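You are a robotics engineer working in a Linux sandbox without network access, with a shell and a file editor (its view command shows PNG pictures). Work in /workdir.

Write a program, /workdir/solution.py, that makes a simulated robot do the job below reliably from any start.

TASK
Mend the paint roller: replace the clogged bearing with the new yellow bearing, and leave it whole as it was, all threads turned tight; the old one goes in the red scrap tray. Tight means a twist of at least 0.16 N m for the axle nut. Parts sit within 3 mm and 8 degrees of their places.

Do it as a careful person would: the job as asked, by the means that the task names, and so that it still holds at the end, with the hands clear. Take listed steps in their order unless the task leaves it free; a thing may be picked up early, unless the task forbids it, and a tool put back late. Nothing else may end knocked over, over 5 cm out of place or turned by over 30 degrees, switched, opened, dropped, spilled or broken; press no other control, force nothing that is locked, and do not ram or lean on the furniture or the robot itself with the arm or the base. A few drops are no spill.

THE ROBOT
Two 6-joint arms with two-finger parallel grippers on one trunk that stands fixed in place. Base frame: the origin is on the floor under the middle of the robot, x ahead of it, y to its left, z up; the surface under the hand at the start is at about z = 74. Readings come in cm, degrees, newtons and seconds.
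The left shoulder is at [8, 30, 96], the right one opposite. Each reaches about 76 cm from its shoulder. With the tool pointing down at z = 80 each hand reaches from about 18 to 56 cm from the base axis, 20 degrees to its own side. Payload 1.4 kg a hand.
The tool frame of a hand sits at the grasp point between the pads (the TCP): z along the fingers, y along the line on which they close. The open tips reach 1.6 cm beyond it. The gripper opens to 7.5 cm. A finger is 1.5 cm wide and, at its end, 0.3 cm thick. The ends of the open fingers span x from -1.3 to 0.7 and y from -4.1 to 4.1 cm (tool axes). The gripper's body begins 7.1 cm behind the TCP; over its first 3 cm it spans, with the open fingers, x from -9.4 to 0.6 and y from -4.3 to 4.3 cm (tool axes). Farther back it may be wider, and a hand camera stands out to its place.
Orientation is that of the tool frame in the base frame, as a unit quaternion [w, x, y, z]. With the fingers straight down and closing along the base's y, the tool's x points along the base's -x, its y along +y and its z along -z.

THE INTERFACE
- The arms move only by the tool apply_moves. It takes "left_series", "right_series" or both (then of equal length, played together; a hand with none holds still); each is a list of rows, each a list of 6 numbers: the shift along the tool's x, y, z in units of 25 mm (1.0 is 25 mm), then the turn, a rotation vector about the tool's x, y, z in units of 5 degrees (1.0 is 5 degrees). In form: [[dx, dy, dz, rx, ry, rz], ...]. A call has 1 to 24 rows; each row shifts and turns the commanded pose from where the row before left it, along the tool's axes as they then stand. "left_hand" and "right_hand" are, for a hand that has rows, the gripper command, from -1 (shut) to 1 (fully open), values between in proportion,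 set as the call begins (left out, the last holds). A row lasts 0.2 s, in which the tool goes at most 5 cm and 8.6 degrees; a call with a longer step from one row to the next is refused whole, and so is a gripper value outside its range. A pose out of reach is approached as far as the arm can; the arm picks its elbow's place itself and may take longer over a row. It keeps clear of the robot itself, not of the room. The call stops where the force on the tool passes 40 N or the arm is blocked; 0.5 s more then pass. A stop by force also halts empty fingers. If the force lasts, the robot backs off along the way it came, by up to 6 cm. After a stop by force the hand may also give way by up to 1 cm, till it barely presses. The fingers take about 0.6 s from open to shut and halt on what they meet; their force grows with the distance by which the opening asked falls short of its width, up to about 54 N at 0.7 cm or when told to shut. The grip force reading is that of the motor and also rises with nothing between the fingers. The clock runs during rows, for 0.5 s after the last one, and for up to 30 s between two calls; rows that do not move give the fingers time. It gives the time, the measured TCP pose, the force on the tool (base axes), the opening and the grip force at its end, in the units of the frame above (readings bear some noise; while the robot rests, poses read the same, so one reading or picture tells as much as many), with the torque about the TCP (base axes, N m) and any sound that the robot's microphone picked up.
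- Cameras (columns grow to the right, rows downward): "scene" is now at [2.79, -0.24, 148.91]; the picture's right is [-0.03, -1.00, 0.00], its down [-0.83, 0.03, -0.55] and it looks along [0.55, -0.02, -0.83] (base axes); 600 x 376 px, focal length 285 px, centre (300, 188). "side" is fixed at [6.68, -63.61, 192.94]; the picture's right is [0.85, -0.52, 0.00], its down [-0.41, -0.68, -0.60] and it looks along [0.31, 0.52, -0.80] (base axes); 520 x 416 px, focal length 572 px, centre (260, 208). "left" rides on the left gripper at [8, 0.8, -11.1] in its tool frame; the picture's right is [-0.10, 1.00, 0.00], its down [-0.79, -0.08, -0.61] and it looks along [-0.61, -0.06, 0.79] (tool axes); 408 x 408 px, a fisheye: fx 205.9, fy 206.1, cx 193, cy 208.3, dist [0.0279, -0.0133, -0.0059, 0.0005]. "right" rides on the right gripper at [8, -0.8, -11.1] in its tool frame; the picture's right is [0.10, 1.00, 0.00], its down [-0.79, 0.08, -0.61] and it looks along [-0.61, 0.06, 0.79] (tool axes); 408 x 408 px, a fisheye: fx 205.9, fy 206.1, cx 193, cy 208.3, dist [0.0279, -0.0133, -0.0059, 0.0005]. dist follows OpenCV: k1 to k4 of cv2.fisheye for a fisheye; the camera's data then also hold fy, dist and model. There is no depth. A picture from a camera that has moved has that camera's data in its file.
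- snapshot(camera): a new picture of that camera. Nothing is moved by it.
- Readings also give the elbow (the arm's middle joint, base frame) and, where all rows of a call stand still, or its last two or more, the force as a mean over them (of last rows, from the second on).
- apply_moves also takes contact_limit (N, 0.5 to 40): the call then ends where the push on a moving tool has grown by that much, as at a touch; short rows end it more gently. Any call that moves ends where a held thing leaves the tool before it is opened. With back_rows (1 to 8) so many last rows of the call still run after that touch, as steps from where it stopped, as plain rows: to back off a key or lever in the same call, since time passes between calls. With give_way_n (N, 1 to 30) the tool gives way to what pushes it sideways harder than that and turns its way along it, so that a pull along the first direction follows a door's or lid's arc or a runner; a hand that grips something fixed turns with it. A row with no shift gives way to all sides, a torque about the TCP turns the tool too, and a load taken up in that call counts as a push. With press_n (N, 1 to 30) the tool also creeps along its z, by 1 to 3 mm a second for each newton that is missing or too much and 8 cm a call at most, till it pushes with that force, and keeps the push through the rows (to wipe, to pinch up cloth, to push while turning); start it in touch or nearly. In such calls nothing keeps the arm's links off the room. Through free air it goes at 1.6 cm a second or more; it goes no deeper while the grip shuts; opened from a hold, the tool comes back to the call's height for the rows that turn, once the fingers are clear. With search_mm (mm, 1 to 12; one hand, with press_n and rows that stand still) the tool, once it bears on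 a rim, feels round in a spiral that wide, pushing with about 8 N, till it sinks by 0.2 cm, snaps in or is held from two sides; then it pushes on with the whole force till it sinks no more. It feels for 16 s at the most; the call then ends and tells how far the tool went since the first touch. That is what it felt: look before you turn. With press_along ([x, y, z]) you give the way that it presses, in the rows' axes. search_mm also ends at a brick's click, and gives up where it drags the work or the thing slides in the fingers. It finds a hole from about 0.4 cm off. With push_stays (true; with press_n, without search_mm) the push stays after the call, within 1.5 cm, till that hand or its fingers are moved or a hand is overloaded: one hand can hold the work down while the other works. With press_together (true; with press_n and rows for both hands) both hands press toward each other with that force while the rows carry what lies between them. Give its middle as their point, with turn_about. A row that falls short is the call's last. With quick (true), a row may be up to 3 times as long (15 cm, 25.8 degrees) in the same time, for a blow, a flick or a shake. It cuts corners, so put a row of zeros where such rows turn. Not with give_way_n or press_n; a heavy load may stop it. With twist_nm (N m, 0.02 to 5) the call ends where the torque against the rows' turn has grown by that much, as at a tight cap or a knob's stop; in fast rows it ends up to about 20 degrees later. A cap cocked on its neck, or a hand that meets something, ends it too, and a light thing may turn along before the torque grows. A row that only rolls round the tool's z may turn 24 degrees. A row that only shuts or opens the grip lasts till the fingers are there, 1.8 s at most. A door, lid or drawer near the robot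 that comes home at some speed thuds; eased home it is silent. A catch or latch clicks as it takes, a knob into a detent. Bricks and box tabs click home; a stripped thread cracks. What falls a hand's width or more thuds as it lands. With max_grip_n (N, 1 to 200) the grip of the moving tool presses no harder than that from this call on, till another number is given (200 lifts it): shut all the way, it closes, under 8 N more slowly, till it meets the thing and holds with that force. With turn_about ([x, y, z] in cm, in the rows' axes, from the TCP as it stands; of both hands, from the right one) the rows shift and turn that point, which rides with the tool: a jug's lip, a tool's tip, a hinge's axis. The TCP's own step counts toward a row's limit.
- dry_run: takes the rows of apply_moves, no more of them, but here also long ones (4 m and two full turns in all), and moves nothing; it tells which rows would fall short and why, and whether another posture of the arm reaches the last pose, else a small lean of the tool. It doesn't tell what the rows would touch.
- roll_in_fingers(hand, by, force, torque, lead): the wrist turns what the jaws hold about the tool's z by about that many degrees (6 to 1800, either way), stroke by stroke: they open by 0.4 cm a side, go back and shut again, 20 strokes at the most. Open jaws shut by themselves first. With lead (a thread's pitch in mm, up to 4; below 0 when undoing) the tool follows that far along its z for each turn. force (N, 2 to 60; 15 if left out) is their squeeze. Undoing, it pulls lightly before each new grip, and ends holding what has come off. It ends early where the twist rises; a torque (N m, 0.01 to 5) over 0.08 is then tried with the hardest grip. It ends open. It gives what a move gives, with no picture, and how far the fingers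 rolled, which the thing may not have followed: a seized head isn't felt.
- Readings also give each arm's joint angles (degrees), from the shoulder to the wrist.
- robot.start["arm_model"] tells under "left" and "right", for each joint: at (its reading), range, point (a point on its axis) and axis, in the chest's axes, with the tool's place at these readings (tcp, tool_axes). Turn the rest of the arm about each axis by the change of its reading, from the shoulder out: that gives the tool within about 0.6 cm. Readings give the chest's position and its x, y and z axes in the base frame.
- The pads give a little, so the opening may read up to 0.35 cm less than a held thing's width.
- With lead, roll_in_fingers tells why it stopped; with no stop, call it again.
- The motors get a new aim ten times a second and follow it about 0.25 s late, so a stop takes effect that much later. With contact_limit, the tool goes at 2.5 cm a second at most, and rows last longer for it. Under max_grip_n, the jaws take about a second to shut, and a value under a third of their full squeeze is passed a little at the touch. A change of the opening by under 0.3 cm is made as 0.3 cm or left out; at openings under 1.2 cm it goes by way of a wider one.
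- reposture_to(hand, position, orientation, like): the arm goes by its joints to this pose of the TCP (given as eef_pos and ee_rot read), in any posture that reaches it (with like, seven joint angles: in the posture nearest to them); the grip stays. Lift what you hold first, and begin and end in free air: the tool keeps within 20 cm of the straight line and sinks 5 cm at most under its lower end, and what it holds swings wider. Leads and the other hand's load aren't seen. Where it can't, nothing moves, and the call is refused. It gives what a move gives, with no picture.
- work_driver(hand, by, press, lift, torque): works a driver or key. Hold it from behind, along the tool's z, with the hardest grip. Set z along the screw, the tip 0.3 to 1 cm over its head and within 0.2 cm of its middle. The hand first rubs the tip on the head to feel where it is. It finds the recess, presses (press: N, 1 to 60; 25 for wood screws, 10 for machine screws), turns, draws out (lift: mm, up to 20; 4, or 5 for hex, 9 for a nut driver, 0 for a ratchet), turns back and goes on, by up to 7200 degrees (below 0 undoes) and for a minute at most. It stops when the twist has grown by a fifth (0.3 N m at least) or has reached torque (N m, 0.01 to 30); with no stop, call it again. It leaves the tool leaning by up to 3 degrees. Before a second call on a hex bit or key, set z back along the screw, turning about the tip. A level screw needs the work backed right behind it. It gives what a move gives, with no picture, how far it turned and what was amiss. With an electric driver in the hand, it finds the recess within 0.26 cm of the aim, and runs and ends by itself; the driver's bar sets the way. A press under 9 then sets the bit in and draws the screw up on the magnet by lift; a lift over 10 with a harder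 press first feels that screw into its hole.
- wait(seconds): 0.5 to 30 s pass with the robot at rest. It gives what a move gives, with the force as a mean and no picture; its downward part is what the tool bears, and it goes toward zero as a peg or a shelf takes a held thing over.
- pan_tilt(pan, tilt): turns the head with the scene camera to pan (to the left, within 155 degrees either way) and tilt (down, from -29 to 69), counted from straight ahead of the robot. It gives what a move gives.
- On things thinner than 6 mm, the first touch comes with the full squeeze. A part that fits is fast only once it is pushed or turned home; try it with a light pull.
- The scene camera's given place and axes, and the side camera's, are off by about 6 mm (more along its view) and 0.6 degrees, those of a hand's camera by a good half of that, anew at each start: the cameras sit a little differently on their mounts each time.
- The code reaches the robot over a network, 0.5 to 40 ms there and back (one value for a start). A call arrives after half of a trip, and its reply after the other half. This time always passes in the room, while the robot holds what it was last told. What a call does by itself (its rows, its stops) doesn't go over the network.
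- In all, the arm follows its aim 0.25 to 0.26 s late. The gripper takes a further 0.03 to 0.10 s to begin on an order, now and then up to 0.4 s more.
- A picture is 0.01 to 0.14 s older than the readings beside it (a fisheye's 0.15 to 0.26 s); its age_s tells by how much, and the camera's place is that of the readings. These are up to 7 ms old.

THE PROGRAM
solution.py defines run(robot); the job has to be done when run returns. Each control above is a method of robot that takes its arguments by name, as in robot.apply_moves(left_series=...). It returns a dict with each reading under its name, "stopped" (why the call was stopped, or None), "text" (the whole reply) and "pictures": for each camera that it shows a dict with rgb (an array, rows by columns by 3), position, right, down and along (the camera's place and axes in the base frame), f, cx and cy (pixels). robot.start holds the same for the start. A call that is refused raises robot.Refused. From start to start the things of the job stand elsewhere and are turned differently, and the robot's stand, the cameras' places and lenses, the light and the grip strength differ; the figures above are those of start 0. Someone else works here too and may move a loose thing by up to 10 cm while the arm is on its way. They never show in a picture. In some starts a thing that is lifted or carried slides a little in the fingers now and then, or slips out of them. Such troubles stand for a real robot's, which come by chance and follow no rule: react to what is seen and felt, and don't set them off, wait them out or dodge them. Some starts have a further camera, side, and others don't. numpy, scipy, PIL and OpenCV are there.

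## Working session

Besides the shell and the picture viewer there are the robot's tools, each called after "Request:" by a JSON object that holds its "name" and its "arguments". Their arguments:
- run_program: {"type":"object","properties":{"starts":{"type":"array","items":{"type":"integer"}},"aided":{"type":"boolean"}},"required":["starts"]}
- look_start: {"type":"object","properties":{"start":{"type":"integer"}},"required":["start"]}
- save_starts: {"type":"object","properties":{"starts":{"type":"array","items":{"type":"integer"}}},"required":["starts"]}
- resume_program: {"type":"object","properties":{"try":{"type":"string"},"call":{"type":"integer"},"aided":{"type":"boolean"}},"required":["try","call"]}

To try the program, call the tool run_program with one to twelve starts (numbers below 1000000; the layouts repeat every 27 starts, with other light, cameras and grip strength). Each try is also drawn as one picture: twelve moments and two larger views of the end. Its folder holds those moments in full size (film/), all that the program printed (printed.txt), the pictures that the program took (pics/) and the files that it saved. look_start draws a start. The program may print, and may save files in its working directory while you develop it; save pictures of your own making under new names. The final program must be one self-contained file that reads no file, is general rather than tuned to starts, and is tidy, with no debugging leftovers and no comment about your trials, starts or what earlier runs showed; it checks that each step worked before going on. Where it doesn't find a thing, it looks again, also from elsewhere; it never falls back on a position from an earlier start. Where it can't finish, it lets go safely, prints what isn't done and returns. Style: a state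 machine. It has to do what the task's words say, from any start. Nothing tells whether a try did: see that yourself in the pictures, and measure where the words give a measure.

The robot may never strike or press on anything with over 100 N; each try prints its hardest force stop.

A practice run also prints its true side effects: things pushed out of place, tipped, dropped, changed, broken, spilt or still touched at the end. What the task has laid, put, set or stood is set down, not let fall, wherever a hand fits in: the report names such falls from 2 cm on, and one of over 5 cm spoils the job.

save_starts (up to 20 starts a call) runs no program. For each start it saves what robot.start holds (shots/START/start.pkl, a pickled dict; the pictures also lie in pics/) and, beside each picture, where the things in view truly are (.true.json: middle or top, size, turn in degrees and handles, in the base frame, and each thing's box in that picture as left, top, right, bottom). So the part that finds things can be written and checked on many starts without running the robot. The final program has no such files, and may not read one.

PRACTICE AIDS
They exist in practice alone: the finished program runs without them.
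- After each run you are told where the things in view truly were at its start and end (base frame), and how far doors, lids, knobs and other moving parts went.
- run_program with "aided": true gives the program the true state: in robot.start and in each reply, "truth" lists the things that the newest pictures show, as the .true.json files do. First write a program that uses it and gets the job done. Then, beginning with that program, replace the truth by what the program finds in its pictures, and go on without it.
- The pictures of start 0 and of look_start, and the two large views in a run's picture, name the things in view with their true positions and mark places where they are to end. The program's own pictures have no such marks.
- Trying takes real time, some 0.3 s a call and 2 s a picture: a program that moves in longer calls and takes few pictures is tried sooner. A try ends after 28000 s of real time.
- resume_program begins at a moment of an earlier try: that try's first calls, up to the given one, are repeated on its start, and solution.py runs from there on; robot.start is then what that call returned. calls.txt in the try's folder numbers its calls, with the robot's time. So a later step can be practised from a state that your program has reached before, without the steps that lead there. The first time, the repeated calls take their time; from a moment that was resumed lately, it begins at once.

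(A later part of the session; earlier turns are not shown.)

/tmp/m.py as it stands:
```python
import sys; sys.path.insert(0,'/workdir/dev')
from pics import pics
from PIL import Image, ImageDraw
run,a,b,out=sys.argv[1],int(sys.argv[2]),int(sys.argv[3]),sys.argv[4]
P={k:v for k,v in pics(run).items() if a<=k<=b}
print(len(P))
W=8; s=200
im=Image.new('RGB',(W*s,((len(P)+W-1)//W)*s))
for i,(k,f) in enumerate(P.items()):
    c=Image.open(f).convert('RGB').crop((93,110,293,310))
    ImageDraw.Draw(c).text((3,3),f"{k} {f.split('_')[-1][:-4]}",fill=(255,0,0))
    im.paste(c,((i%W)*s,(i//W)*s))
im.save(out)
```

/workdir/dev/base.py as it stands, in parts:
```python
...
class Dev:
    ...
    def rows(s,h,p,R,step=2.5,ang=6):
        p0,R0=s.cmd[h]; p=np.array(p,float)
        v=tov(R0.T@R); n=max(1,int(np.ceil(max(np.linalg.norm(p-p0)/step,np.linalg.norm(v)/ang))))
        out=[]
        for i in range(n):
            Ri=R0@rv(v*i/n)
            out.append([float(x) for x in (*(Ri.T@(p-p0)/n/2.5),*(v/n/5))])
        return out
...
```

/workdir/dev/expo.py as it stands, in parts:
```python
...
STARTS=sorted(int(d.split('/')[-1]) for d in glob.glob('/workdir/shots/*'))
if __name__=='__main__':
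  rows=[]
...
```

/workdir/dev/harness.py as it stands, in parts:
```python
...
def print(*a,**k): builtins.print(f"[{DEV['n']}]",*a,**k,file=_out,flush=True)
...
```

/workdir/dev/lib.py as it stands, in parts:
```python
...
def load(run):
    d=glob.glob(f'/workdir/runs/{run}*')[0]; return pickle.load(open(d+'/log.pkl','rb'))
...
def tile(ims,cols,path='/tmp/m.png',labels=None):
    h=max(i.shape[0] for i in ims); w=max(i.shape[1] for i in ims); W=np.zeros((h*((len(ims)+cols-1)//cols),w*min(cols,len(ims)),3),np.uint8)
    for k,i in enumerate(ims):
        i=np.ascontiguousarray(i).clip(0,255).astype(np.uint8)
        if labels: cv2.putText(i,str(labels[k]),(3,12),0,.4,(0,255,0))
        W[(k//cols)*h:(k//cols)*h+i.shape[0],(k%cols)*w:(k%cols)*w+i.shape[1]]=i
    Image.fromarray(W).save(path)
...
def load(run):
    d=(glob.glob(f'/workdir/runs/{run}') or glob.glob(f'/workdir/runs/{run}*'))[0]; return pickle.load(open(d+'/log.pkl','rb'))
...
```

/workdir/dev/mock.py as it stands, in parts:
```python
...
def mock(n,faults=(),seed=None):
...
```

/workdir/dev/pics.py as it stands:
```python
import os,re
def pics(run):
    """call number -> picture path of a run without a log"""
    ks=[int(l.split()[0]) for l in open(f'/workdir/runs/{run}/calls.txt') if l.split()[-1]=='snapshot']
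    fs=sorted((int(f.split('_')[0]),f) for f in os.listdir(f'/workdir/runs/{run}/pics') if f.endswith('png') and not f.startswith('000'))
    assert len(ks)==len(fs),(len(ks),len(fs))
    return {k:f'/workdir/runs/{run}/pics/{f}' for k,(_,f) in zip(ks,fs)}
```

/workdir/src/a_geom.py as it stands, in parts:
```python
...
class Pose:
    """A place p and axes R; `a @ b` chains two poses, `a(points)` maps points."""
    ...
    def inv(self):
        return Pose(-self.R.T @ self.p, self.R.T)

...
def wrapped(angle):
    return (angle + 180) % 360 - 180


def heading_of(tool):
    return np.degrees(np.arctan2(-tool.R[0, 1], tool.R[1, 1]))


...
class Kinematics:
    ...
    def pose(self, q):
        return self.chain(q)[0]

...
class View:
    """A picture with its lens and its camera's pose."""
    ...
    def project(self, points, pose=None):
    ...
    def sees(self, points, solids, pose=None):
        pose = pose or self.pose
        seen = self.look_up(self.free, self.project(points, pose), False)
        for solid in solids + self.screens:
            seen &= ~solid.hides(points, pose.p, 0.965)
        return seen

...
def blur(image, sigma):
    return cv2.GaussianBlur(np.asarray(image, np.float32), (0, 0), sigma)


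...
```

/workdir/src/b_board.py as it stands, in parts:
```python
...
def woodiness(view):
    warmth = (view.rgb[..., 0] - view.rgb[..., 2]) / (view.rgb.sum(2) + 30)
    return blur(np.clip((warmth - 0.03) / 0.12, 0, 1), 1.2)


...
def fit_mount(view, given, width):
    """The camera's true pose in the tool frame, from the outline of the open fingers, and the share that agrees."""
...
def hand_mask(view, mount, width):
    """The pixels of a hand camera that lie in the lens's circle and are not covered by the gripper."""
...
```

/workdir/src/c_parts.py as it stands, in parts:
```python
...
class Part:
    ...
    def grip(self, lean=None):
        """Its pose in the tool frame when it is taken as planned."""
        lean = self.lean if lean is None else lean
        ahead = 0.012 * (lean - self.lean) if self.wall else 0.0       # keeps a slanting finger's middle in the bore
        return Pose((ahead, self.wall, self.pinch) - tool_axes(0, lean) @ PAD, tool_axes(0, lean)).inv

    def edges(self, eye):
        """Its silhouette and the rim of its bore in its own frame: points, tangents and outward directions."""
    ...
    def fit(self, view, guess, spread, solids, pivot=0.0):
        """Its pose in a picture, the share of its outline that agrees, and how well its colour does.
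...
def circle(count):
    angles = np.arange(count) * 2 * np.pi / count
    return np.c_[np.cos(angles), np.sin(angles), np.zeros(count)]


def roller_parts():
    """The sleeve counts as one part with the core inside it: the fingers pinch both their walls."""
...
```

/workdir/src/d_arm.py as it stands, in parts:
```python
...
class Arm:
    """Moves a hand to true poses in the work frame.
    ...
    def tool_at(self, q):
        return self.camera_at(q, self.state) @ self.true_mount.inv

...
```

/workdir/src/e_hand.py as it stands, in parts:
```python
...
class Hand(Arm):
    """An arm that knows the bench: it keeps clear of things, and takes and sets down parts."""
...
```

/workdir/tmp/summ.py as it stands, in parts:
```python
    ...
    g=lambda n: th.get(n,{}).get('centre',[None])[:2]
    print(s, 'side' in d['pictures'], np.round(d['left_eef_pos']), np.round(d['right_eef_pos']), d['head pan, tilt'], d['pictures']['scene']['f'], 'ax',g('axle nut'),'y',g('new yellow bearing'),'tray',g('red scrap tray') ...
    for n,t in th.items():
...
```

```bash
cd /workdir && for r in runs/056_start*; do grep -A14 "approach end bearing" $r/out.txt | grep "settle\|after shut\|= approach" | cut -c1-170 | head -5; echo; done | head -70
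```

```text
[186]       settle 0 calls [-0.01 -0.04 -0.02] -> [-0.01 -0.04 -0.02] 0.2 deg
[188]       settle 1 calls [ 0.08 -0.03 -0.16] -> [-0.03  0.01 -0.07] 0.3 deg
[188]     = approach True
[190]     after shut tcp [-0.22  0.12 15.28] lag [-0.  -0.  -0.3 -0.  -0.1 -0. ] F [2.1, -0.1, -0.2] T [0.02, 0.05, 0.0] w 4.27 15.8
[197]     after shut part [-0.13  0.06 16.36] lag [-0.1 -0.7 -1.   0.9 -0.  -0.3] F [-1.0, 0.7, -1.5] T [-0.03, -0.05, 0.04] w 4.3 7.4

[198]       settle 1 calls [0.12 0.02 0.35] -> [-0.02  0.05  0.11] 0.1 deg
[199]       settle 0 calls [ 0.06 -0.09  0.06] -> [ 0.06 -0.09  0.06] 0.2 deg
[199]     = approach True
[201]     after shut tcp [-0.26  0.1  15.11] lag [-0.1  0.4  0.2 -0.3 -0.3 -0.2] F [-3.0, 0.5, 0.5] T [-0.03, -0.03, 0.0] w 4.26 16.5
[208]     after shut part [-0.01 -0.09 16.64] lag [-0.2  0.4 -0.5  0.6 -0.4 -0.3] F [-6.1, 2.2, -1.8] T [0.02, -0.09, 0.0] w 4.29 7.8

[179]       settle 0 calls [ 0.11  0.15 -0.12] -> [ 0.11  0.15 -0.12] 0.3 deg
[184]       settle 4 calls [ 0.06  0.15 -0.14] -> [-0.01  0.11  0.01] 0.8 deg
[184]     = approach True
[186]     after shut tcp [-0.05 -0.19 15.28] lag [ 0.  -0.1 -0.1  0.1  0.2  0. ] F [-0.3, 1.4, -0.3] T [-0.03, -0.01, -0.03] w 4.27 17.9
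[193]     after shut part [-0.    0.07 16.57] lag [ 0.  -1.  -0.5  0.3 -0.2  0.2] F [-0.5, 0.1, -2.1] T [0.06, -0.1, 0.03] w 4.3 8.1

[210]       settle 2 calls [ 0.24 -0.    0.42] -> [0.17 0.08 0.01] 0.6 deg
[212]       settle 1 calls [-0.07  0.01 -0.26] -> [-0.05  0.02 -0.03] 0.1 deg
[212]     = approach True
[214]     after shut tcp [-0.21 -0.01 15.24] lag [-0.1 -0.4  0.1 -0.1 -0.2 -0.1] F [5.0, -0.8, 1.4] T [-0.06, 0.11, -0.05] w 4.26 16.8
[221]     after shut part [-0.06  0.02 16.3 ] lag [-0.1 -0.8 -1.2  1.  -0.3 -0.1] F [0.1, -0.8, -1.9] T [0.01, -0.11, 0.07] w 4.29 7.2

[196]       settle 0 calls [-0.01  0.05  0.03] -> [-0.01  0.05  0.03] 0.3 deg
[200]       settle 3 calls [-0.07 -0.13 -0.03] -> [-0.06 -0.01 -0.04] 0.3 deg
[200]     = approach True
[202]     after shut tcp [-0.1   0.08 15.26] lag [-0.1 -0.  -0.2  0.3  0.1  0.1] F [-0.8, -0.3, 0.1] T [-0.01, -0.06, 0.02] w 4.27 17.3
[209]     after shut part [ 0.03  0.01 16.71] lag [-0.2 -0.8 -0.2  0.1 -0.2 -0.2] F [-0.3, 0.1, -2.5] T [0.0, -0.01, 0.04] w 4.3 7.3

[213]       settle 0 calls [-0.01 -0.07  0.18] -> [-0.01 -0.07  0.18] 0.4 deg
[214]       settle 0 calls [-0.09  0.02 -0.07] -> [-0.09  0.02 -0.07] 0.1 deg
[214]     = approach True
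[216]     after shut tcp [-0.14  0.04 15.16] lag [ 0.1 -0.8  0.3 -0.1  0.3  0.2] F [-0.1, 0.9, -0.1] T [-0.03, -0.01, -0.02] w 4.26 15.6
[223]     after shut part [ 0.03 -0.03 17.03] lag [ 0.1 -0.6  0.5 -0.3 -0.   0.1] F [-1.8, 0.6, -1.4] T [-0.03, -0.05, -0.04] w 4.29 7.8

[203]       settle 0 calls [ 0.09 -0.01  0.02] -> [ 0.09 -0.01  0.02] 0.2 deg
[206]       settle 2 calls [ 0.05  0.05 -0.12] -> [-0.08 -0.01 -0.03] 0.4 deg
[206]     = approach True
[208]     after shut tcp [-0.15  0.11 15.24] lag [ 0.  -0.  -0.3  0.5  0.1  0. ] F [1.4, -0.3, 0.3] T [0.0, -0.01, 0.0] w 4.25 18.2
[215]     after shut part [-0.06 -0.02 16.55] lag [-0.2 -0.4 -0.6  0.6 -0.   0. ] F [-2.8, 0.0, -1.9] T [-0.01, -0.07, -0.01] w 4.29 7.6

[188]       settle 0 calls [ 0.06 -0.08 -0.05] -> [ 0.06 -0.08 -0.05] 0.2 deg
[192]       settle 3 calls [ 0.06 -0.09 -0.13] -> [-0.05 -0.05 -0.02] 0.5 deg
[192]     = approach True
[194]     after shut tcp [-0.1   0.15 15.22] lag [ 0.  -0.   0.1  0.1 -0.1  0.1] F [3.5, -0.6, 1.5] T [-0.04, 0.03, 0.03] w 4.26 16.1
[201]     after shut part [ 0.12  0.   16.94] lag [ 0.  -0.6 -0.3  0.2  0.3 -0.1] F [-0.6, 0.1, -1.7] T [-0.05, -0.06, 0.0] w 4.3 7.5

[203]       settle 0 calls [ 0.19  0.15 -0.19] -> [ 0.19  0.15 -0.19] 0.4 deg
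[211]       settle 7 calls [ 0.03 -0.15  0.07] -> [-0.06  0.02  0.01] 0.6 deg
[211]     = approach True
[213]     after shut tcp [-0.27  0.12 15.21] lag [ 0.2  0.  -0.4  0.3 -0.1 -0.1] F [0.2, -0.3, 0.2] T [0.02, 0.0, -0.01] w 4.25 17.5
[220]     after shut part [ 0.11 -0.05 16.93] lag [-0.1 -0.9  0.2 -0.1 -0.5 -0. ] F [-1.0, -0.5, -2.2] T [0.02, -0.04, 0.01] w 4.29 6.7


[196]       settle 0 calls [-0.09  0.01  0.1 ] -> [-0.09  0.01  0.1 ] 0.3 deg
[198]       settle 1 calls [0.03 0.03 0.09] -> [-0.03  0.02  0.02] 0.2 deg
[198]     = approach True
[200]     after shut tcp [-0.   -0.23 15.22] lag [ 0.1 -0.   0.2 -0.2  0.1  0. ] F [-1.4, -0.5, -0.3] T [0.02, 0.0, -0.02] w 4.26 15.6
[207]     after shut part [ 0.02  0.08 17.07] lag [ 0.  -0.8  0.1 -0.2 -0.2 -0.1] F [-2.0, -1.0, -2.2] T [-0.03, -0.03, -0.02] w 4.29 7.0

[207]       settle 0 calls [ 0.02 -0.14  0.18] -> [ 0.02 -0.14  0.18] 0.5 deg
[209]       settle 1 calls [-0.08  0.08  0.19] -> [-0.01  0.04  0.04] 0.4 deg
[209]     = approach True
[211]     after shut tcp [ 0.03 -0.39 15.15] lag [-0.1 -0.1  0.2 -0.2 -0.2 -0.1] F [5.7, 3.0, 2.8] T [-0.05, 0.06, 0.01] w 4.25 17.5
[218]     after shut part [-0.01  0.02 16.92] lag [-0.   0.6 -0.2  0.1  0.4  0.2] F [-5.9, -3.4, -3.0] T [0.05, -0.03, -0.03] w 4.28 8.2
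```

```bash
cd /workdir && cat dev/route.py; sed -n 1,200p dev/mock.py
```

```text
# route.py GRIP DX DY NAME: a solution.py that carries the held part level in one direction, and tells where it ends
import sys
grip,dx,dy,name=int(sys.argv[1]),float(sys.argv[2]),float(sys.argv[3]),sys.argv[4]
open('/workdir/solution.py','w').write(f'''import numpy as np
from scipy.spatial.transform import Rotation
def run(robot):
    def tell(r): print(r.get('clock'),r.get('left_eef_pos'),r.get('left_width'),r.get('left_finger_force'),[(t['centre'],t['tilt']) for t in r.get('truth',[]) if {name!r} in t['name']],[l[:50] for l in r['text'].split('\\n') if 'heard' in l or 'stopped' in l])
    robot.apply_moves(left_series=[[0]*6]*3,left_hand=-1.0,max_grip_n={grip})
    r=robot.apply_moves(left_series=[[0]*6],left_hand=-1.0); tell(r)
    w,x,y,z=r['left_ee_rot']; R=Rotation.from_quat([x,y,z,w]).as_matrix()
    tell(robot.apply_moves(left_series=[[*map(float,R.T@[{dx},{dy},0]/2.5),0,0,0]]*24))
    robot.wait(seconds=2); tell(robot.snapshot(camera='scene'))
''')
# mock.py START [fault ...]: runs the job's logic on ideal kinematics with a toy world (no pictures)
import sys,time,traceback
exec(open('/workdir/dev/lib.py').read())
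def mock(n,faults=(),seed=None):
    rnd=np.random.default_rng(seed)
    S=pickle.load(open(f'/workdir/shots/{n}/start.pkl','rb'))
    T={t['name']:t for f in sorted(glob.glob(f'/workdir/shots/{n}/pics/*.true.json')) for t in json.load(open(f))['things']}
    B=true_board({'truth':list(T.values())})
    if seed is not None: B=B.nudged(np.r_[rnd.normal(0,.5,2),rnd.normal(0,.2),0,0,rnd.normal(0,.7)])
    W={p.name:upright(0,0,p.seat) for p in roller_parts()}; PT={p.name:p for p in roller_parts()}
    W['new bearing']=upright(*B.inv(T['new yellow bearing']['centre'])[:2],0) if 'new yellow bearing' in T else upright(2,-21,0)
    off={s:rnd.normal(0,1,6)*[.5,.5,.3,1.8,1.6,2.2]*(seed is not None) for s in('left','right')}
    class R:
        start=S; n=0; reply=dict(S); held={}; nut=0.0; on=True; lifts=0
        class Refused(Exception): pass
        K={s:Kinematics(S,s) for s in('left','right')}
        q={s:np.array(S[s+'_joint angles'])[REAL_JOINTS] for s in K}; c=dict(q); cmd={}
        def wait(s,**k): return s.reply
        pan_tilt=reposture_to=wait
        def snapshot(s,camera): return dict(pictures=S['pictures'])
        def apply_moves(s,**k):
            s.n+=1; side='left' if 'left_series' in k else 'right'; K=s.K[side]; r=s.reply=dict(s.reply); r['stopped']=None
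            tool=B.inv@K.pose(s.q[side]+off[side]); g=k.get(side+'_hand')
            if g is not None:
                if g>-1:
                    r[side+'_width']=(g+1)*3.75
                    if side in s.held:
                        nm,_=s.held.pop(side); p=W[nm].p
                        z=(14+min(s.nut,.87) if nm=='nut' else PT[nm].seat) if np.hypot(*p[:2])<1 else .4 if p[1]<-46 else 0 if inset(BOARD,p)>0 else -.9
                        if p[2]-z>.8: print('  FELL',nm,p)
                        W[nm]=upright(*p[:2]*(z<1)+(rnd.normal(0,.2,2) if seed is not None and z<=0 else 0),z)
                elif side not in s.held:
                    r[side+'_width']=0.0
                    for nm,p in W.items():
                        d=tool(PAD)-p.p
                        if abs(np.hypot(*d[:2])-PT[nm].wall)<.8 and abs(d[2]-PT[nm].pinch)<.55: s.held[side]=(nm,tool.inv@p); r[side+'_width']=PT[nm].width
            r[side+'_ft_torque']=[0,0,0]
            for row in k[side+'_series']:
                assert np.linalg.norm(row[:3])<=2.001 and np.linalg.norm(row[3:])<=8.6/5+1e-3
                s.cmd[side]=s.cmd.get(side,K.pose(s.q[side]))@Pose(np.array(row[:3])*2.5,turn(np.array(row[3:])*5))
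                s.c[side]=K.solve(s.cmd[side],s.c[side])[0]; f=Arm.FRICTION*.9; s.q[side]=np.clip(s.q[side],s.c[side]-f,s.c[side]+f)
                new=B.inv@K.pose(s.q[side]+off[side]); assert s.q[side][3]<88.5,s.q[side]
                if side in s.held:
                    nm,g=s.held[side]; was=W[nm].p[2]; W[nm]=new@g
                    if nm=='nut' and np.hypot(*W[nm].p[:2])<1 and W[nm].p[2]<15.8:
                        s.nut=min(s.nut+wrapped(heading_of(new)-heading_of(tool))*.15/360,.9)
                        if s.nut<.86: W[nm]=upright(0,0,14+max(s.nut,0))
                        if s.nut<0:
                            r[side+'_ft_torque']=[0,0,-s.nut*50]
                            if 'twist_nm' in k and -s.nut*50>.2: r['stopped']='torque grew'; s.cmd.pop(side); break
                    if was<PT[nm].seat*(np.hypot(*W[nm].p[:2])<1)+1.2<=W[nm].p[2]:
                        s.lifts+=1
                        if f'drop{s.lifts}' in faults:
                            s.held.pop(side); p=W[nm].p; r[side+'_width']=0.0; r['stopped']='held thing left'; s.cmd.pop(side)
                            W[nm]=upright(0,0,14.87 if nm=='nut' else PT[nm].seat) if np.hypot(*p[:2])<1 else upright(p[0]+1,p[1]-1,0 if inset(BOARD,p+[1,-1,0])>0 else -.9); break
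                tool=new
            P=K.pose(s.q[side]); x,y,z,w=Rotation.from_matrix(P.R).as_quat(); a=np.zeros(7); a[REAL_JOINTS]=s.q[side]
            r[side+'_eef_pos']=P.p; r[side+'_ee_rot']=[w,x,y,z]; r[side+'_joint angles']=a
            return r
    class V: pass
    def take_view(self,solids):
        self.state[:6]=off[self.side]; v=V(); v.tool=self.pose; v.pose=v.tool@self.mount; v.agreement=.9; return v
    def fit(self,view,guess,spread,solids=(),pivot=0):
        t=W[self.name]; ok=np.linalg.norm(t.p-guess.p)<.5+3*max(spread[:3]); return (Pose(t.p,turn(np.cross(guess.R[:,2],t.R[:,2])*57.3)@guess.R) if ok else guess),.9*ok,.9*ok
    Arm.take_view=take_view; Arm.calibrate_mount=lambda s:True; Part.fit=fit; Part.likely_places=lambda s,v,so:[W[s.name].p]
    G=globals(); G["add_tints"]=lambda *a:None; G['find_board']=lambda *a:B; G['find_tray']=lambda *a:upright(8,-51.5,0); Job.tray_is_there=lambda s,h:True
    def settle(self,pose,within=0,height=0,tip=Pose(),tries=0):
        q=self.joints_for(pose@tip.inv)[0]; self.play([q]); r.q[self.side]=q; self.play([],1); self.aim=self.read_joints(); return np.zeros(6)
    Arm.settle=settle
    r=R(); job=Job(r); log=[]
    def shove(nm):
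        for _ in range(200):
            a=rnd.uniform(0,7); p=W[nm].p+rnd.uniform(3,10)*np.array([np.cos(a),np.sin(a),0]); rad=PT[nm].radius
            if (inset(BOARD,p)>rad+.3 if p[2]>-.5 else inset(BOARD,p)<-rad-.5 and p[0]>-13+rad) and inset(PLATE,p)<-rad-1 and inset((3,13,-56.5,-46.5),p)<-rad-1 and all(np.linalg.norm((p-q.p)[:2])>rad+PT[k].radius+1 for k,q in W.items() if k!=nm):
                log.append(f'MOVED {nm[:3]} {p[0]:.1f},{p[1]:.1f}'); W[nm]=upright(*p); return
    G['print']=lambda *a,**k: log.append('{'+' '.join(map(str,a))[:70].replace('Trouble: ','').replace('the ','')+'}') if not str(a[0]).startswith('Done') else log.append('DONE')
    for name in('set_down','approach'):
        for h in job.hands:
            def wrap(f=getattr(h,name),name=name,h=h):
                def g(*a,**k):
                    if name=='set_down': log.append(f'{h.side[0]}:{h.held.name[:3]}>{a[0][0]:.0f},{a[0][1]:.0f}')
                    elif f'move_{a[0].name[:3]}' in faults and a[0] not in job.bench.stack: faults.remove(f'move_{a[0].name[:3]}'); shove(a[0].name)
                    return f(*a,**k)
                return g
            setattr(h,name,wrap())
    t=time.time(); faults0=list(faults)
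    try: job.run()
    except Exception: traceback.print_exc()
    del G['print']; print('OK ' if 'DONE' in log else 'BAD',n,seed,faults0,job.hand.side,r.n,'calls %.0fs'%(time.time()-t),' '.join(log),'|',' '.join('%.1f'%p.p[2] for p in W.values()))
HARD=(2,3,11,12,13,21,21,23,26)
if sys.argv[1]=='stress':
    starts=sorted(int(d.split('/')[-1]) for d in glob.glob('/workdir/shots/*'))
    for seed in (range(int(sys.argv[2]),int(sys.argv[3])) if ',' not in sys.argv[2] else [int(x) for x in sys.argv[2].split(',') if x]):
        g=np.random.default_rng(seed+10**6); n=g.choice(starts if g.random()<.5 else [n for n in starts if n%27 in HARD]); f=[]
        if g.random()<.85: f.append('move_'+g.choice(['new','sle','end','nut','clo']))
        if g.random()<.15: f.append('drop%d'%g.integers(1,12))
        mock(int(n),f,seed); sys.stdout.flush()
else:
    for a in sys.argv[1].split(','): mock(int(a),list(sys.argv[2:]))
```

```bash
cd /workdir && cat > dev/carries.py <<'E'
# carries.py STARTS: height profile of each carry in the mock
import sys
starts=sys.argv[1]; src=open('/workdir/dev/mock.py').read().split("HARD=(")[0]; exec(src)
import builtins
_t=Hand.travel; _f=Arm.follow; rows=[]
def follow(self,path,*a,**k):
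    rows.extend(path); return _f(self,path,*a,**k)
def travel(self,goal):
    rows.clear(); part=self.held; a=self.pose; r=_t(self,goal)
    if part:
        P=[(self.tool_at(q)@self.grip).p for q in rows]
        builtins.print('   %-16s rows %2d high %2d peak %4.1f roll %4.0f'%(part.name,len(P),sum(p[2]>8 for p in P),max(p[2] for p in P),wrapped(heading_of(goal)-heading_of(a))),' '.join('%.0f,%.0f,%.0f'%tuple(p) for p in P[::4]))
    return r
Hand.travel=travel; Arm.follow=follow
for a in starts.split(','): mock(int(a))
E
timeout 500 python3 dev/carries.py 25,0,17,12 2>&1 | cut -c1-220
```

```text
   nut              rows 51 high 44 peak 19.1 roll  -58 -0,-0,17 0,1,19 1,2,19 2,4,19 2,6,19 3,8,19 4,10,19 5,12,19 5,13,17 5,13,15 5,13,12 5,13,8 5,13,4
   end bearing      rows 37 high 30 peak 18.8 roll   24 0,-0,17 -0,2,19 -0,5,19 -1,8,19 -2,11,19 -3,13,18 -3,13,14 -3,13,10 -3,13,6 -3,13,2
   sleeve           rows 34 high 26 peak 19.5 roll   -8 0,-0,17 -0,0,19 2,-3,19 3,-7,19 4,-9,16 5,-9,11 5,-9,9 5,-9,7 5,-9,3
   clogged bearing  rows 31 high 25 peak 18.7 roll  -19 0,-0,18 -0,-4,19 -1,-8,19 -3,-13,19 -4,-15,17 -4,-15,13 -4,-15,9 -4,-15,5
   new bearing      rows 44 high 39 peak 19.0 roll   25 -3,-23,4 -3,-23,8 -3,-23,11 -3,-22,14 -3,-22,18 -2,-19,19 -1,-16,19 -0,-12,19 0,-8,19 0,-5,19 0,-1,19
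   sleeve           rows 34 high 27 peak 19.5 roll    8 5,-9,3 5,-9,7 5,-9,9 5,-9,11 4,-9,16 3,-7,19 2,-3,19 -0,0,19 0,-0,17
   end bearing      rows 36 high 30 peak 18.9 roll  -17 -3,13,3 -3,13,7 -3,13,11 -3,13,15 -3,13,19 -2,10,19 -1,7,19 -0,3,19 -0,0,19
   nut              rows 40 high 34 peak 19.1 roll  -17 5,13,3 5,13,7 5,13,11 5,13,14 5,13,17 5,12,19 4,9,19 3,6,19 2,3,19 -0,0,19
   clogged bearing  rows 31 high  0 peak  6.7 roll  -85 -4,-15,4 -3,-16,7 1,-22,7 4,-28,7 6,-35,7 8,-41,7 8,-48,7 8,-52,5
   clogged bearing  rows  1 high  0 peak  2.9 roll   -0 8,-51,3
OK  25 None [] left 504 calls 13s l:nut>5,13 l:end>-3,13 l:sle>5,-9 l:clo>-4,-15 r:clo>8,-52 DONE | 0.4 3.0 3.5 12.9 14.0
   nut              rows 44 high 36 peak 19.0 roll  -56 -0,-0,18 -0,1,19 -1,3,19 -2,5,19 -2,7,19 -3,9,19 -3,11,19 -3,12,16 -3,12,12 -3,12,8 -3,12,4
   end bearing      rows 30 high 24 peak 18.7 roll   -8 0,-0,18 -0,-3,19 -1,-8,19 -3,-12,19 -3,-13,16 -3,-13,12 -3,-13,8 -3,-13,4
   sleeve           rows 57 high 50 peak 19.8 roll   12 0,-0,17 0,-0,19 2,-2,20 4,-3,20 6,-5,20 7,-6,20 9,-8,20 10,-9,19 10,-9,17 11,-9,15 11,-9,12 11,-9,11 11,-9,9 11,-9,6 11,-9,2
   clogged bearing  rows 55 high 49 peak 19.3 roll   -4 0,-0,18 0,-2,19 1,-5,19 1,-8,19 0,-10,19 -0,-13,19 -1,-16,19 -2,-19,19 -3,-22,19 -5,-24,19 -5,-25,16 -4,-26,13 -4,-26,9 -4,-26,5
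   new bearing      rows 50 high 45 peak 19.4 roll   25 3,-21,4 3,-21,8 3,-21,12 3,-21,16 3,-21,19 3,-19,19 4,-16,19 4,-13,19 3,-10,19 3,-7,19 2,-5,19 1,-2,19 0,-0,18
   sleeve           rows 57 high 51 peak 19.8 roll  -12 11,-9,3 11,-9,7 11,-9,10 11,-9,11 11,-9,13 10,-9,16 10,-9,18 10,-9,19 8,-8,20 7,-6,20 5,-4,20 4,-3,20 2,-1,20 -0,0,19 -0,0,17
   end bearing      rows 29 high 23 peak 18.8 roll   20 -3,-13,3 -3,-13,7 -3,-13,11 -3,-13,15 -3,-13,19 -1,-8,19 -0,-3,19 -0,0,17
   nut              rows 32 high 25 peak 19.0 roll  -19 -3,12,2 -3,12,6 -3,12,10 -3,12,14 -3,12,18 -2,9,19 -1,5,19 -0,1,19
   clogged bearing  rows 32 high  0 peak  6.7 roll    3 -4,-26,4 -3,-27,7 -0,-31,7 2,-35,7 4,-39,7 6,-43,7 7,-48,7 8,-51,6
   clogged bearing  rows  1 high  0 peak  2.9 roll    0 8,-52,3
OK  0 None [] left 507 calls 13s l:nut>-3,12 l:end>-3,-13 l:sle>11,-9 l:clo>-4,-26 r:clo>8,-52 DONE | 0.4 3.0 3.5 12.9 14.0
   nut              rows 49 high 42 peak 19.3 roll  -92 -0,-0,18 0,-1,19 1,-3,19 1,-5,19 1,-6,19 2,-8,19 2,-10,19 3,-12,19 3,-13,18 3,-13,14 3,-13,10 3,-13,6 3,-13,2
   end bearing      rows 35 high 26 peak 18.7 roll   34 0,-0,18 -0,3,19 -1,7,19 -2,10,19 -3,13,18 -3,13,14 -3,13,10 -3,13,6 -3,13,3
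   sleeve           rows 60 high 54 peak 20.4 roll   10 0,-0,17 0,-0,19 2,-1,20 3,-2,20 5,-4,20 6,-5,20 7,-6,20 8,-8,20 9,-9,20 10,-10,19 10,-10,17 10,-10,15 10,-10,13 10,-10,9 10,-10,5
   clogged bearing  rows 62 high 56 peak 19.6 roll   34 0,-0,18 0,-1,19 1,-3,19 1,-5,19 1,-8,20 0,-10,20 -0,-12,20 -1,-14,20 -1,-16,19 -2,-18,19 -4,-20,19 -5,-22,19 -5,-23,16 -4,-24,13 -4,-24,8 -4,-24,4
   new bearing      rows 53 high 48 peak 19.1 roll  -34 -4,-15,4 -4,-15,8 -4,-15,12 -4,-15,16 -4,-15,19 -3,-13,19 -2,-11,19 -2,-9,19 -1,-8,19 -0,-6,19 -0,-4,19 -0,-2,19 0,-1,19 -0,-0,17
   sleeve           rows 60 high 55 peak 20.4 roll  -10 10,-10,3 10,-10,7 10,-10,11 10,-10,14 10,-10,16 10,-10,18 10,-10,19 9,-8,20 8,-7,20 7,-6,20 5,-4,20 4,-3,20 3,-2,20 1,-1,20 0,-0,19
   end bearing      rows 34 high 26 peak 18.8 roll  -24 -3,13,2 -3,13,5 -3,13,9 -3,13,13 -3,13,17 -2,11,19 -1,7,19 -0,3,19 0,-0,18
   nut              rows 38 high 32 peak 19.2 roll   17 3,-13,3 3,-13,7 3,-13,11 3,-13,15 3,-13,19 3,-10,19 2,-7,19 2,-4,19 1,-2,19 0,-0,18
   clogged bearing  rows 29 high  0 peak  6.7 roll   -4 -4,-24,4 -3,-25,7 1,-30,7 4,-35,7 6,-40,7 7,-46,7 8,-52,7 8,-52,3
   clogged bearing  rows  1 high  0 peak  2.9 roll    0 8,-52,3
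OK  17 None [] left 512 calls 13s l:nut>3,-13 l:end>-3,13 l:sle>10,-10 l:clo>-4,-24 r:clo>8,-52 DONE | 0.4 3.0 3.5 12.9 14.0
   nut              rows 66 high 58 peak 19.9 roll -103 0,-0,17 1,-1,19 2,-3,19 4,-5,20 5,-7,20 6,-9,20 6,-11,20 7,-12,20 7,-14,20 8,-16,20 8,-18,19 8,-19,19 8,-20,17 8,-20,13 8,-20,9 8,-20,6 8,-20,3
   end bearing      rows 39 high 32 peak 18.9 roll  -22 0,0,18 3,-2,19 6,-4,19 8,-7,19 11,-10,19 13,-13,19 13,-14,16 13,-14,12 13,-14,8 13,-14,4
   sleeve           rows 53 high 47 peak 19.9 roll  -41 0,0,17 -0,-0,19 3,-2,20 6,-5,20 9,-8,20 11,-11,20 13,-15,20 14,-18,20 15,-21,19 15,-23,18 15,-23,14 15,-23,10 15,-23,6 15,-23,2
   clogged bearing  rows 51 high 45 peak 18.7 roll -145 0,0,18 1,-2,18 2,-4,18 3,-7,18 4,-9,18 4,-11,18 4,-12,18 4,-13,18 4,-14,19 4,-14,17 4,-14,13 4,-14,9 4,-14,5
   new bearing      rows 61 high 55 peak 18.7 roll  144 -4,-18,3 -4,-18,7 -4,-18,11 -4,-18,15 -4,-18,19 -3,-17,19 -2,-16,19 -2,-15,18 -1,-14,18 0,-12,18 1,-11,18 1,-8,18 1,-6,18 1,-4,19 0,-1,19 -0,-0,17
   sleeve           rows 53 high 48 peak 19.9 roll   41 15,-23,3 15,-23,7 15,-23,11 15,-23,15 15,-23,19 15,-20,20 14,-17,20 12,-14,20 10,-10,20 8,-7,20 5,-4,20 2,-2,20 0,0,19 -0,-0,17
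   end bearing      rows 40 high 34 peak 19.0 roll   27 13,-14,3 13,-14,7 13,-14,11 13,-14,15 13,-14,19 11,-11,19 9,-8,19 6,-5,19 3,-2,19 -0,-0,19
   nut              rows 61 high 54 peak 19.9 roll   78 8,-20,3 8,-20,6 8,-20,9 8,-20,13 8,-20,17 8,-19,19 8,-17,19 7,-15,20 7,-13,20 6,-11,20 5,-9,20 4,-6,20 3,-4,20 2,-2,19 0,-0,19 -0,-0,17
   clogged bearing  rows 97 high 84 peak 19.6 roll  -17 4,-14,3 4,-14,7 4,-14,11 4,-14,15 4,-14,19 5,-17,19 6,-20,19 7,-22,19 7,-25,20 7,-28,20 7,-30,20 6,-32,19 5,-34,19 5,-36,19 6,-38,19 7,-41,19 8,-43,19 8,-45,19 8,-4
   clogged bearing  rows  1 high  0 peak  2.9 roll    0 8,-51,3
OK  12 None [] right 525 calls 17s r:nut>8,-20 r:end>13,-14 r:sle>15,-23 r:clo>4,-14 r:clo>8,-52 DONE | 0.4 3.0 3.5 12.9 14.0
```

```bash
cd /workdir && python3 /tmp/m.py 065_start449 880 1043 tmp/m449.png; sed -n 968,984p runs/065_start449/calls.txt
```

```text
36
968 1436.3 s apply_moves
969 1437.0 s apply_moves
970 1438.0 s wait
971 1438.1 s snapshot
972 1439.3 s apply_moves
973 1440.0 s apply_moves
974 1441.7 s apply_moves
975 1442.8 s wait
976 1442.8 s snapshot
977 1445.8 s apply_moves
978 1446.8 s wait
979 1446.8 s snapshot
980 1448.9 s apply_moves
981 1449.6 s reposture_to
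982 1450.5 s apply_moves
983 1452.0 s apply_moves
984 1453.6 s apply_moves
```

View /workdir/tmp/m449.png

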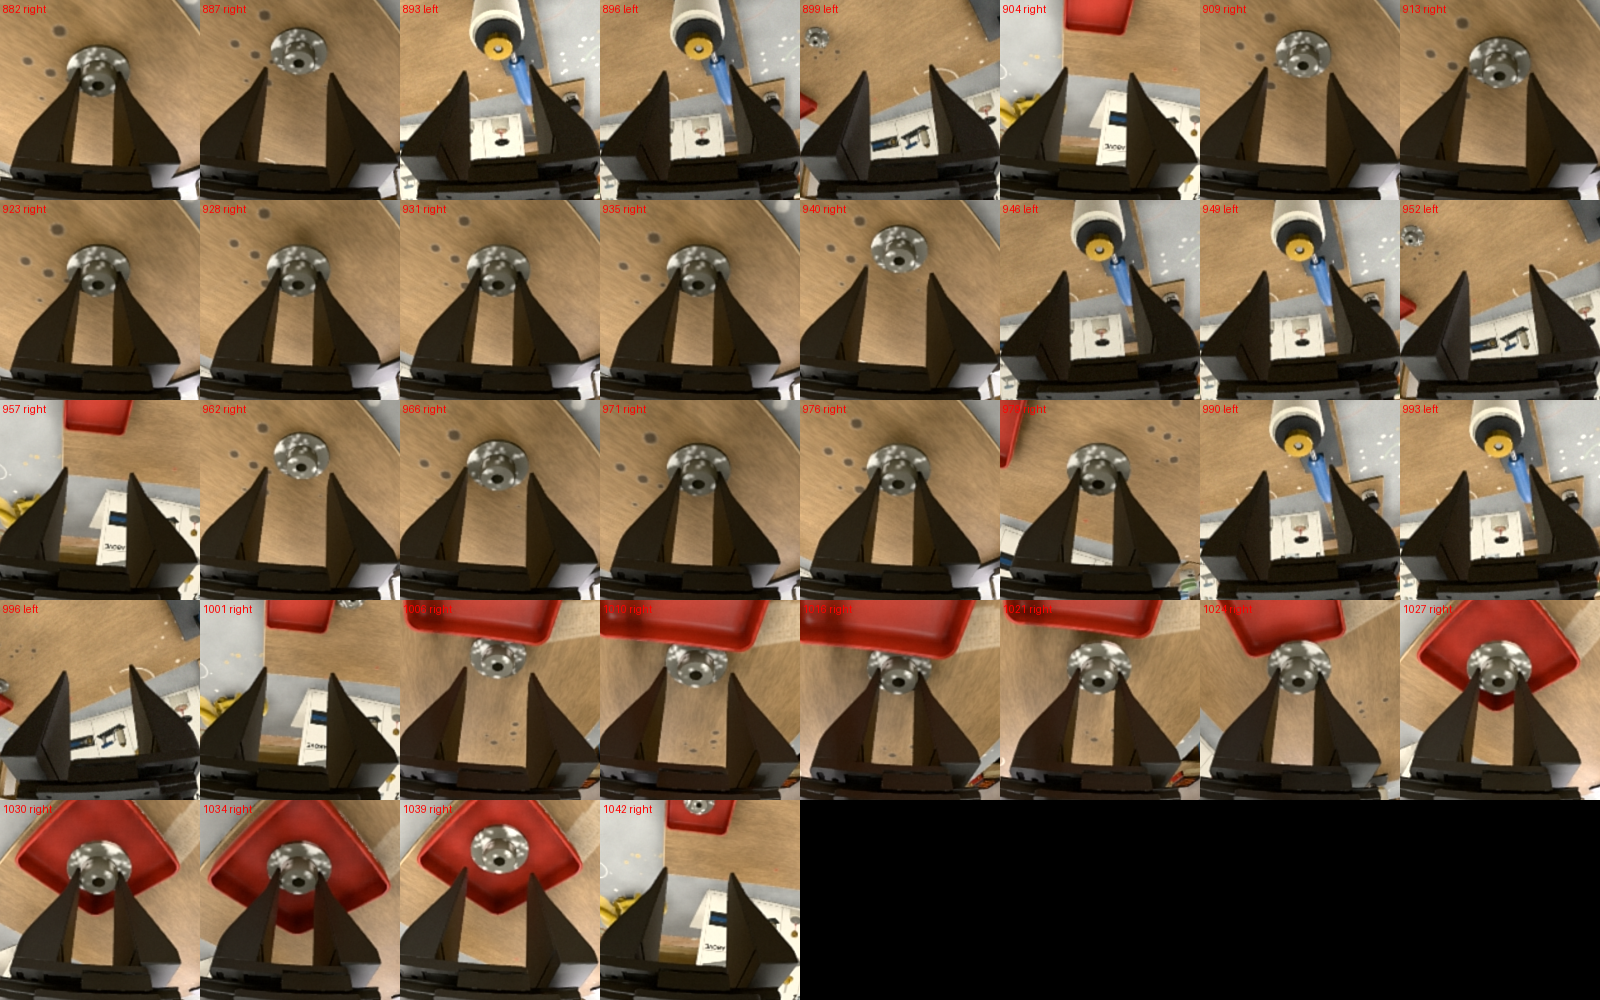

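```bash
cd /workdir && sed -n 1,60p dev/lib.py; cat runs/065_start449/pics/$(ls runs/065_start449/pics | grep right.json | tail -1)
```

```text
import sys,pickle,glob,json
for f in sorted(glob.glob('/workdir/src/*.py')): exec(open(f).read())
from PIL import Image, ImageDraw
np.set_printoptions(precision=2, suppress=True, linewidth=220)
def load(run):
    d=glob.glob(f'/workdir/runs/{run}*')[0]; return pickle.load(open(d+'/log.pkl','rb'))
def looks(L):
    out=[]; pic=None
    for x in L['log']:
        if x[0]=='call' and x[1]=='snapshot': pic=x
        if x[0]=='look':
            v=View(pic[3]['pictures'][x[1]]); v.read=v.pose; m=x[2]; v.pose=Pose(*m['pose']); v.tool=Pose(*m['tool']); v.n=m['n']; v.width=m['width']; v.agreement=m['agree']; v.side=x[1]
            v.truth=pic[3].get('truth',[]); v.mount=v.tool.inv@v.pose; v.free=hand_mask(v,v.mount,v.width); v.meta=m; out.append(v)
    return out
def true_board(start):
    T={t['name']:t for t in start['truth']}; b=T['roller work board']; R=turn([0,0,b['yaw']+90])
    return Pose(np.r_[b['centre'][:2],74.9]+R@[-9,26,0],R)
def rect(v,origin,ex,ey,half=3.2,res=.02,grid=.5):
    t=np.arange(-half,half+1e-6,res); P=np.array(origin,float)+t[None,:,None]*np.array(ex)+t[::-1,None,None]*np.array(ey)
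    px=v.project(P).astype(np.float32); im=cv2.remap(v.rgb,px[...,0],px[...,1],cv2.INTER_CUBIC).clip(0,255).astype(np.uint8)
    n=len(t)
    if grid:
        for g in np.arange(-int(half/grid),int(half/grid)+1)*grid:
            k=int(round((g+half)/res)); w=3 if abs(g-round(g))>.01 else 6
            im[n//2-w:n//2+w,k]=(0,255,0); im[k,n//2-w:n//2+w]=(0,255,0)
    return im
def plan(v,c,**k): return rect(v,c,(1,0,0),(0,1,0),**k)
def elev(v,c,**k):
    d=np.array(c)-v.pose.p; d[2]=0; d=unit(d); return rect(v,c,np.cross(d,UP),UP,**k)
def tile(ims,cols,path='/tmp/m.png',labels=None):
    h=max(i.shape[0] for i in ims); w=max(i.shape[1] for i in ims); W=np.zeros((h*((len(ims)+cols-1)//cols),w*min(cols,len(ims)),3),np.uint8)
    for k,i in enumerate(ims):
        i=np.ascontiguousarray(i).clip(0,255).astype(np.uint8)
        if labels: cv2.putText(i,str(labels[k]),(3,12),0,.4,(0,255,0))
        W[(k//cols)*h:(k//cols)*h+i.shape[0],(k%cols)*w:(k%cols)*w+i.shape[1]]=i
    Image.fromarray(W).save(path)
NAMES={'nut':'axle nut','end bearing':'black end','sleeve':'sleeve','core':'core','clogged bearing':'clogged','new bearing':'new yellow'}
def truths(v,B,parts):
    """true poses (upright approximations; tilt reported) of parts in a view"""
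    out={}
    for p in parts:
        for t in v.truth:
            if NAMES[p.name] in t['name'] and 'centre' in t: out[p.name]=(Pose(B.inv(t['centre'])-p.height/2*UP),t['tilt'])
    return out
def runs(pat): return sorted(d.split('/')[-1] for d in glob.glob(f'/workdir/runs/{pat}') if glob.glob(d+'/log.pkl'))
def load(run):
    d=(glob.glob(f'/workdir/runs/{run}') or glob.glob(f'/workdir/runs/{run}*'))[0]; return pickle.load(open(d+'/log.pkl','rb'))
def overlay(v,scale=1.3,parts=True):
    im=cv2.resize(v.rgb.clip(0,255).astype(np.uint8),None,fx=scale,fy=scale,interpolation=cv2.INTER_CUBIC)
    def dots(P,c):
        P=P[v.sees(P,[])]
        for x,y in (v.project(P)+.5)*scale-.5: cv2.circle(im,(int(round(x)),int(round(y))),0 if scale<1.6 else 1,c,-1)
    dots(slab_edges(BOARD,BOARD_EDGE_Z,.7,v.pose.p)[0],(255,0,255)); dots(slab_edges(PLATE,PLATE_EDGE_Z,.4,v.pose.p)[0],(0,255,255))
    if parts:
        for p in roller_parts():
            if p.name in v.meta['parts']:
                g=Pose(*v.meta['parts'][p.name]); dots(g(p.edges(g.inv(v.pose.p))[0][::2]),(0,255,0))
    return im
{"position": [29.02, -13.06, 86.93], "right": [-0.6801, 0.7319, -0.0423], "down": [0.4727, 0.482, 0.7378], "along": [0.5603, 0.4818, -0.6738], "f": 205.9, "cx": 193.0, "cy": 208.3, "fy": 206.1, "dist": [0.0279, -0.0133, -0.0059, 0.0005], "model": "fisheye", "age_s": 0.19}
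```

```bash
cd /workdir && cat > dev/heldfit.py <<'E'
exec(open('/workdir/dev/lib.py').read()); exec(open('/workdir/dev/pics.py').read())
def pic(f):
    p=json.load(open(f[:-3]+'json')); p['rgb']=np.array(Image.open(f).convert('RGB')); return p
def series(run,calls,open_call,lean):
    P=pics(run); S=pickle.load(open('/workdir/shots/0/start.pkl','rb'))
    w,x,y,z=S['right_ee_rot']; given=Pose(S['right_eef_pos'],Rotation.from_quat([x,y,z,w]).as_matrix()).inv@View(S['pictures']['right']).pose
    mount,a=fit_mount(View(pic(P[open_call])),given,7.5); out=[]
    for k in calls:
        v=View(pic(P[k])); v.pose=mount; v.free=hand_mask(v,mount,2.5); v.tool=Pose(); v.n=k
        r,g,b=np.moveaxis(np.log(blur(v.rgb,.7)+10),2,0); t=np.stack([g-r,b-(r+g)/2,(r+g+b)/3],-1)
        wood=np.median(t[100:300,100:300][woodiness(v)[100:300,100:300]>.9],axis=0); v.tints=np.moveaxis(t-wood,2,0); out.append(v)
    return out
def draw(v,part,poses):
    s=5; x0,y0=150,145; im=cv2.resize(v.rgb[y0:y0+75,x0:x0+85].clip(0,255).astype(np.uint8),None,fx=s,fy=s,interpolation=cv2.INTER_CUBIC)
    for g,c in zip(poses,((0,255,0),(255,0,255))):
        Q=g(part.edges(g.inv(v.pose.p))[0]); Q=Q[v.sees(Q,[])]
        for x,y in (v.project(Q)-(x0,y0)+.5)*s-.5: cv2.circle(im,(int(x),int(y)),1,c,-1)
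    return im
if __name__=='__main__':
    part=roller_parts()[0]; ims=[]
    for run,calls,oc in (('065_start455',(865,870,873,876,879,882,885,889),786),('065_start449',(923,928,931,935),None)):
        P=pics(run); oc=oc or [k for k,f in P.items() if 'right' in f][1]
        V=series(run,calls,oc,10); g=part.fit(V[0],part.grip(10),(.3,.1,.2,.3,.3),[],part.pinch)[0]; g0=g
        for v in V:
            n=part.fit(v,g,(0.1,0.04,0.05,.3,0.7),[],part.pinch); w=part.fit(v,g,(0.3,0.05,0.3,.6,4.0),[],part.pinch)
            print(run,v.n,'narrow',g0.inv(n[0].p),'%.2f %.2f'%n[1:],'wide',g0.inv(w[0].p),'%.2f %.2f'%w[1:]); ims.append(draw(v,part,(n[0],w[0])))
    tile(ims,4,'/workdir/tmp/hf.png')
E
python3 dev/heldfit.py
```

```text
065_start455 865 narrow [ 0.02  0.01 -0.03] 0.71 0.97 wide [ 0.04  0.02 -0.11] 0.75 0.97
065_start455 870 narrow [ 0.02  0.   -0.03] 0.65 1.00 wide [ 0.05  0.01 -0.11] 0.70 0.99
065_start455 873 narrow [-0.1  -0.05  0.02] 0.73 0.95 wide [-0.42 -0.06  0.3 ] 0.80 0.96
065_start455 876 narrow [-0.11 -0.05  0.02] 0.68 0.95 wide [-0.39 -0.07  0.27] 0.78 0.96
065_start455 879 narrow [ 0.   -0.03 -0.02] 0.63 1.00 wide [ 0.01 -0.03 -0.07] 0.70 1.00
065_start455 882 narrow [ 0.01 -0.01 -0.03] 0.68 1.00 wide [ 0.11 -0.   -0.17] 0.78 1.00
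065_start455 885 narrow [ 0.   -0.03 -0.03] 0.62 0.84 wide [ 0.02  0.   -0.1 ] 0.71 0.85
065_start455 889 narrow [ 0.03 -0.   -0.03] 0.67 0.85 wide [ 0.01  0.01 -0.1 ] 0.73 0.86
065_start449 923 narrow [ 0.03  0.01 -0.03] 0.70 0.99 wide [ 0.05  0.02 -0.1 ] 0.69 0.99
065_start449 928 narrow [ 0.03  0.   -0.03] 0.71 0.98 wide [ 0.07  0.01 -0.1 ] 0.73 0.99
065_start449 931 narrow [ 0.03  0.   -0.03] 0.75 0.95 wide [ 0.06  0.01 -0.1 ] 0.75 0.95
065_start449 935 narrow [ 0.02  0.01 -0.03] 0.73 0.95 wide [ 0.02  0.01 -0.08] 0.77 0.95
```

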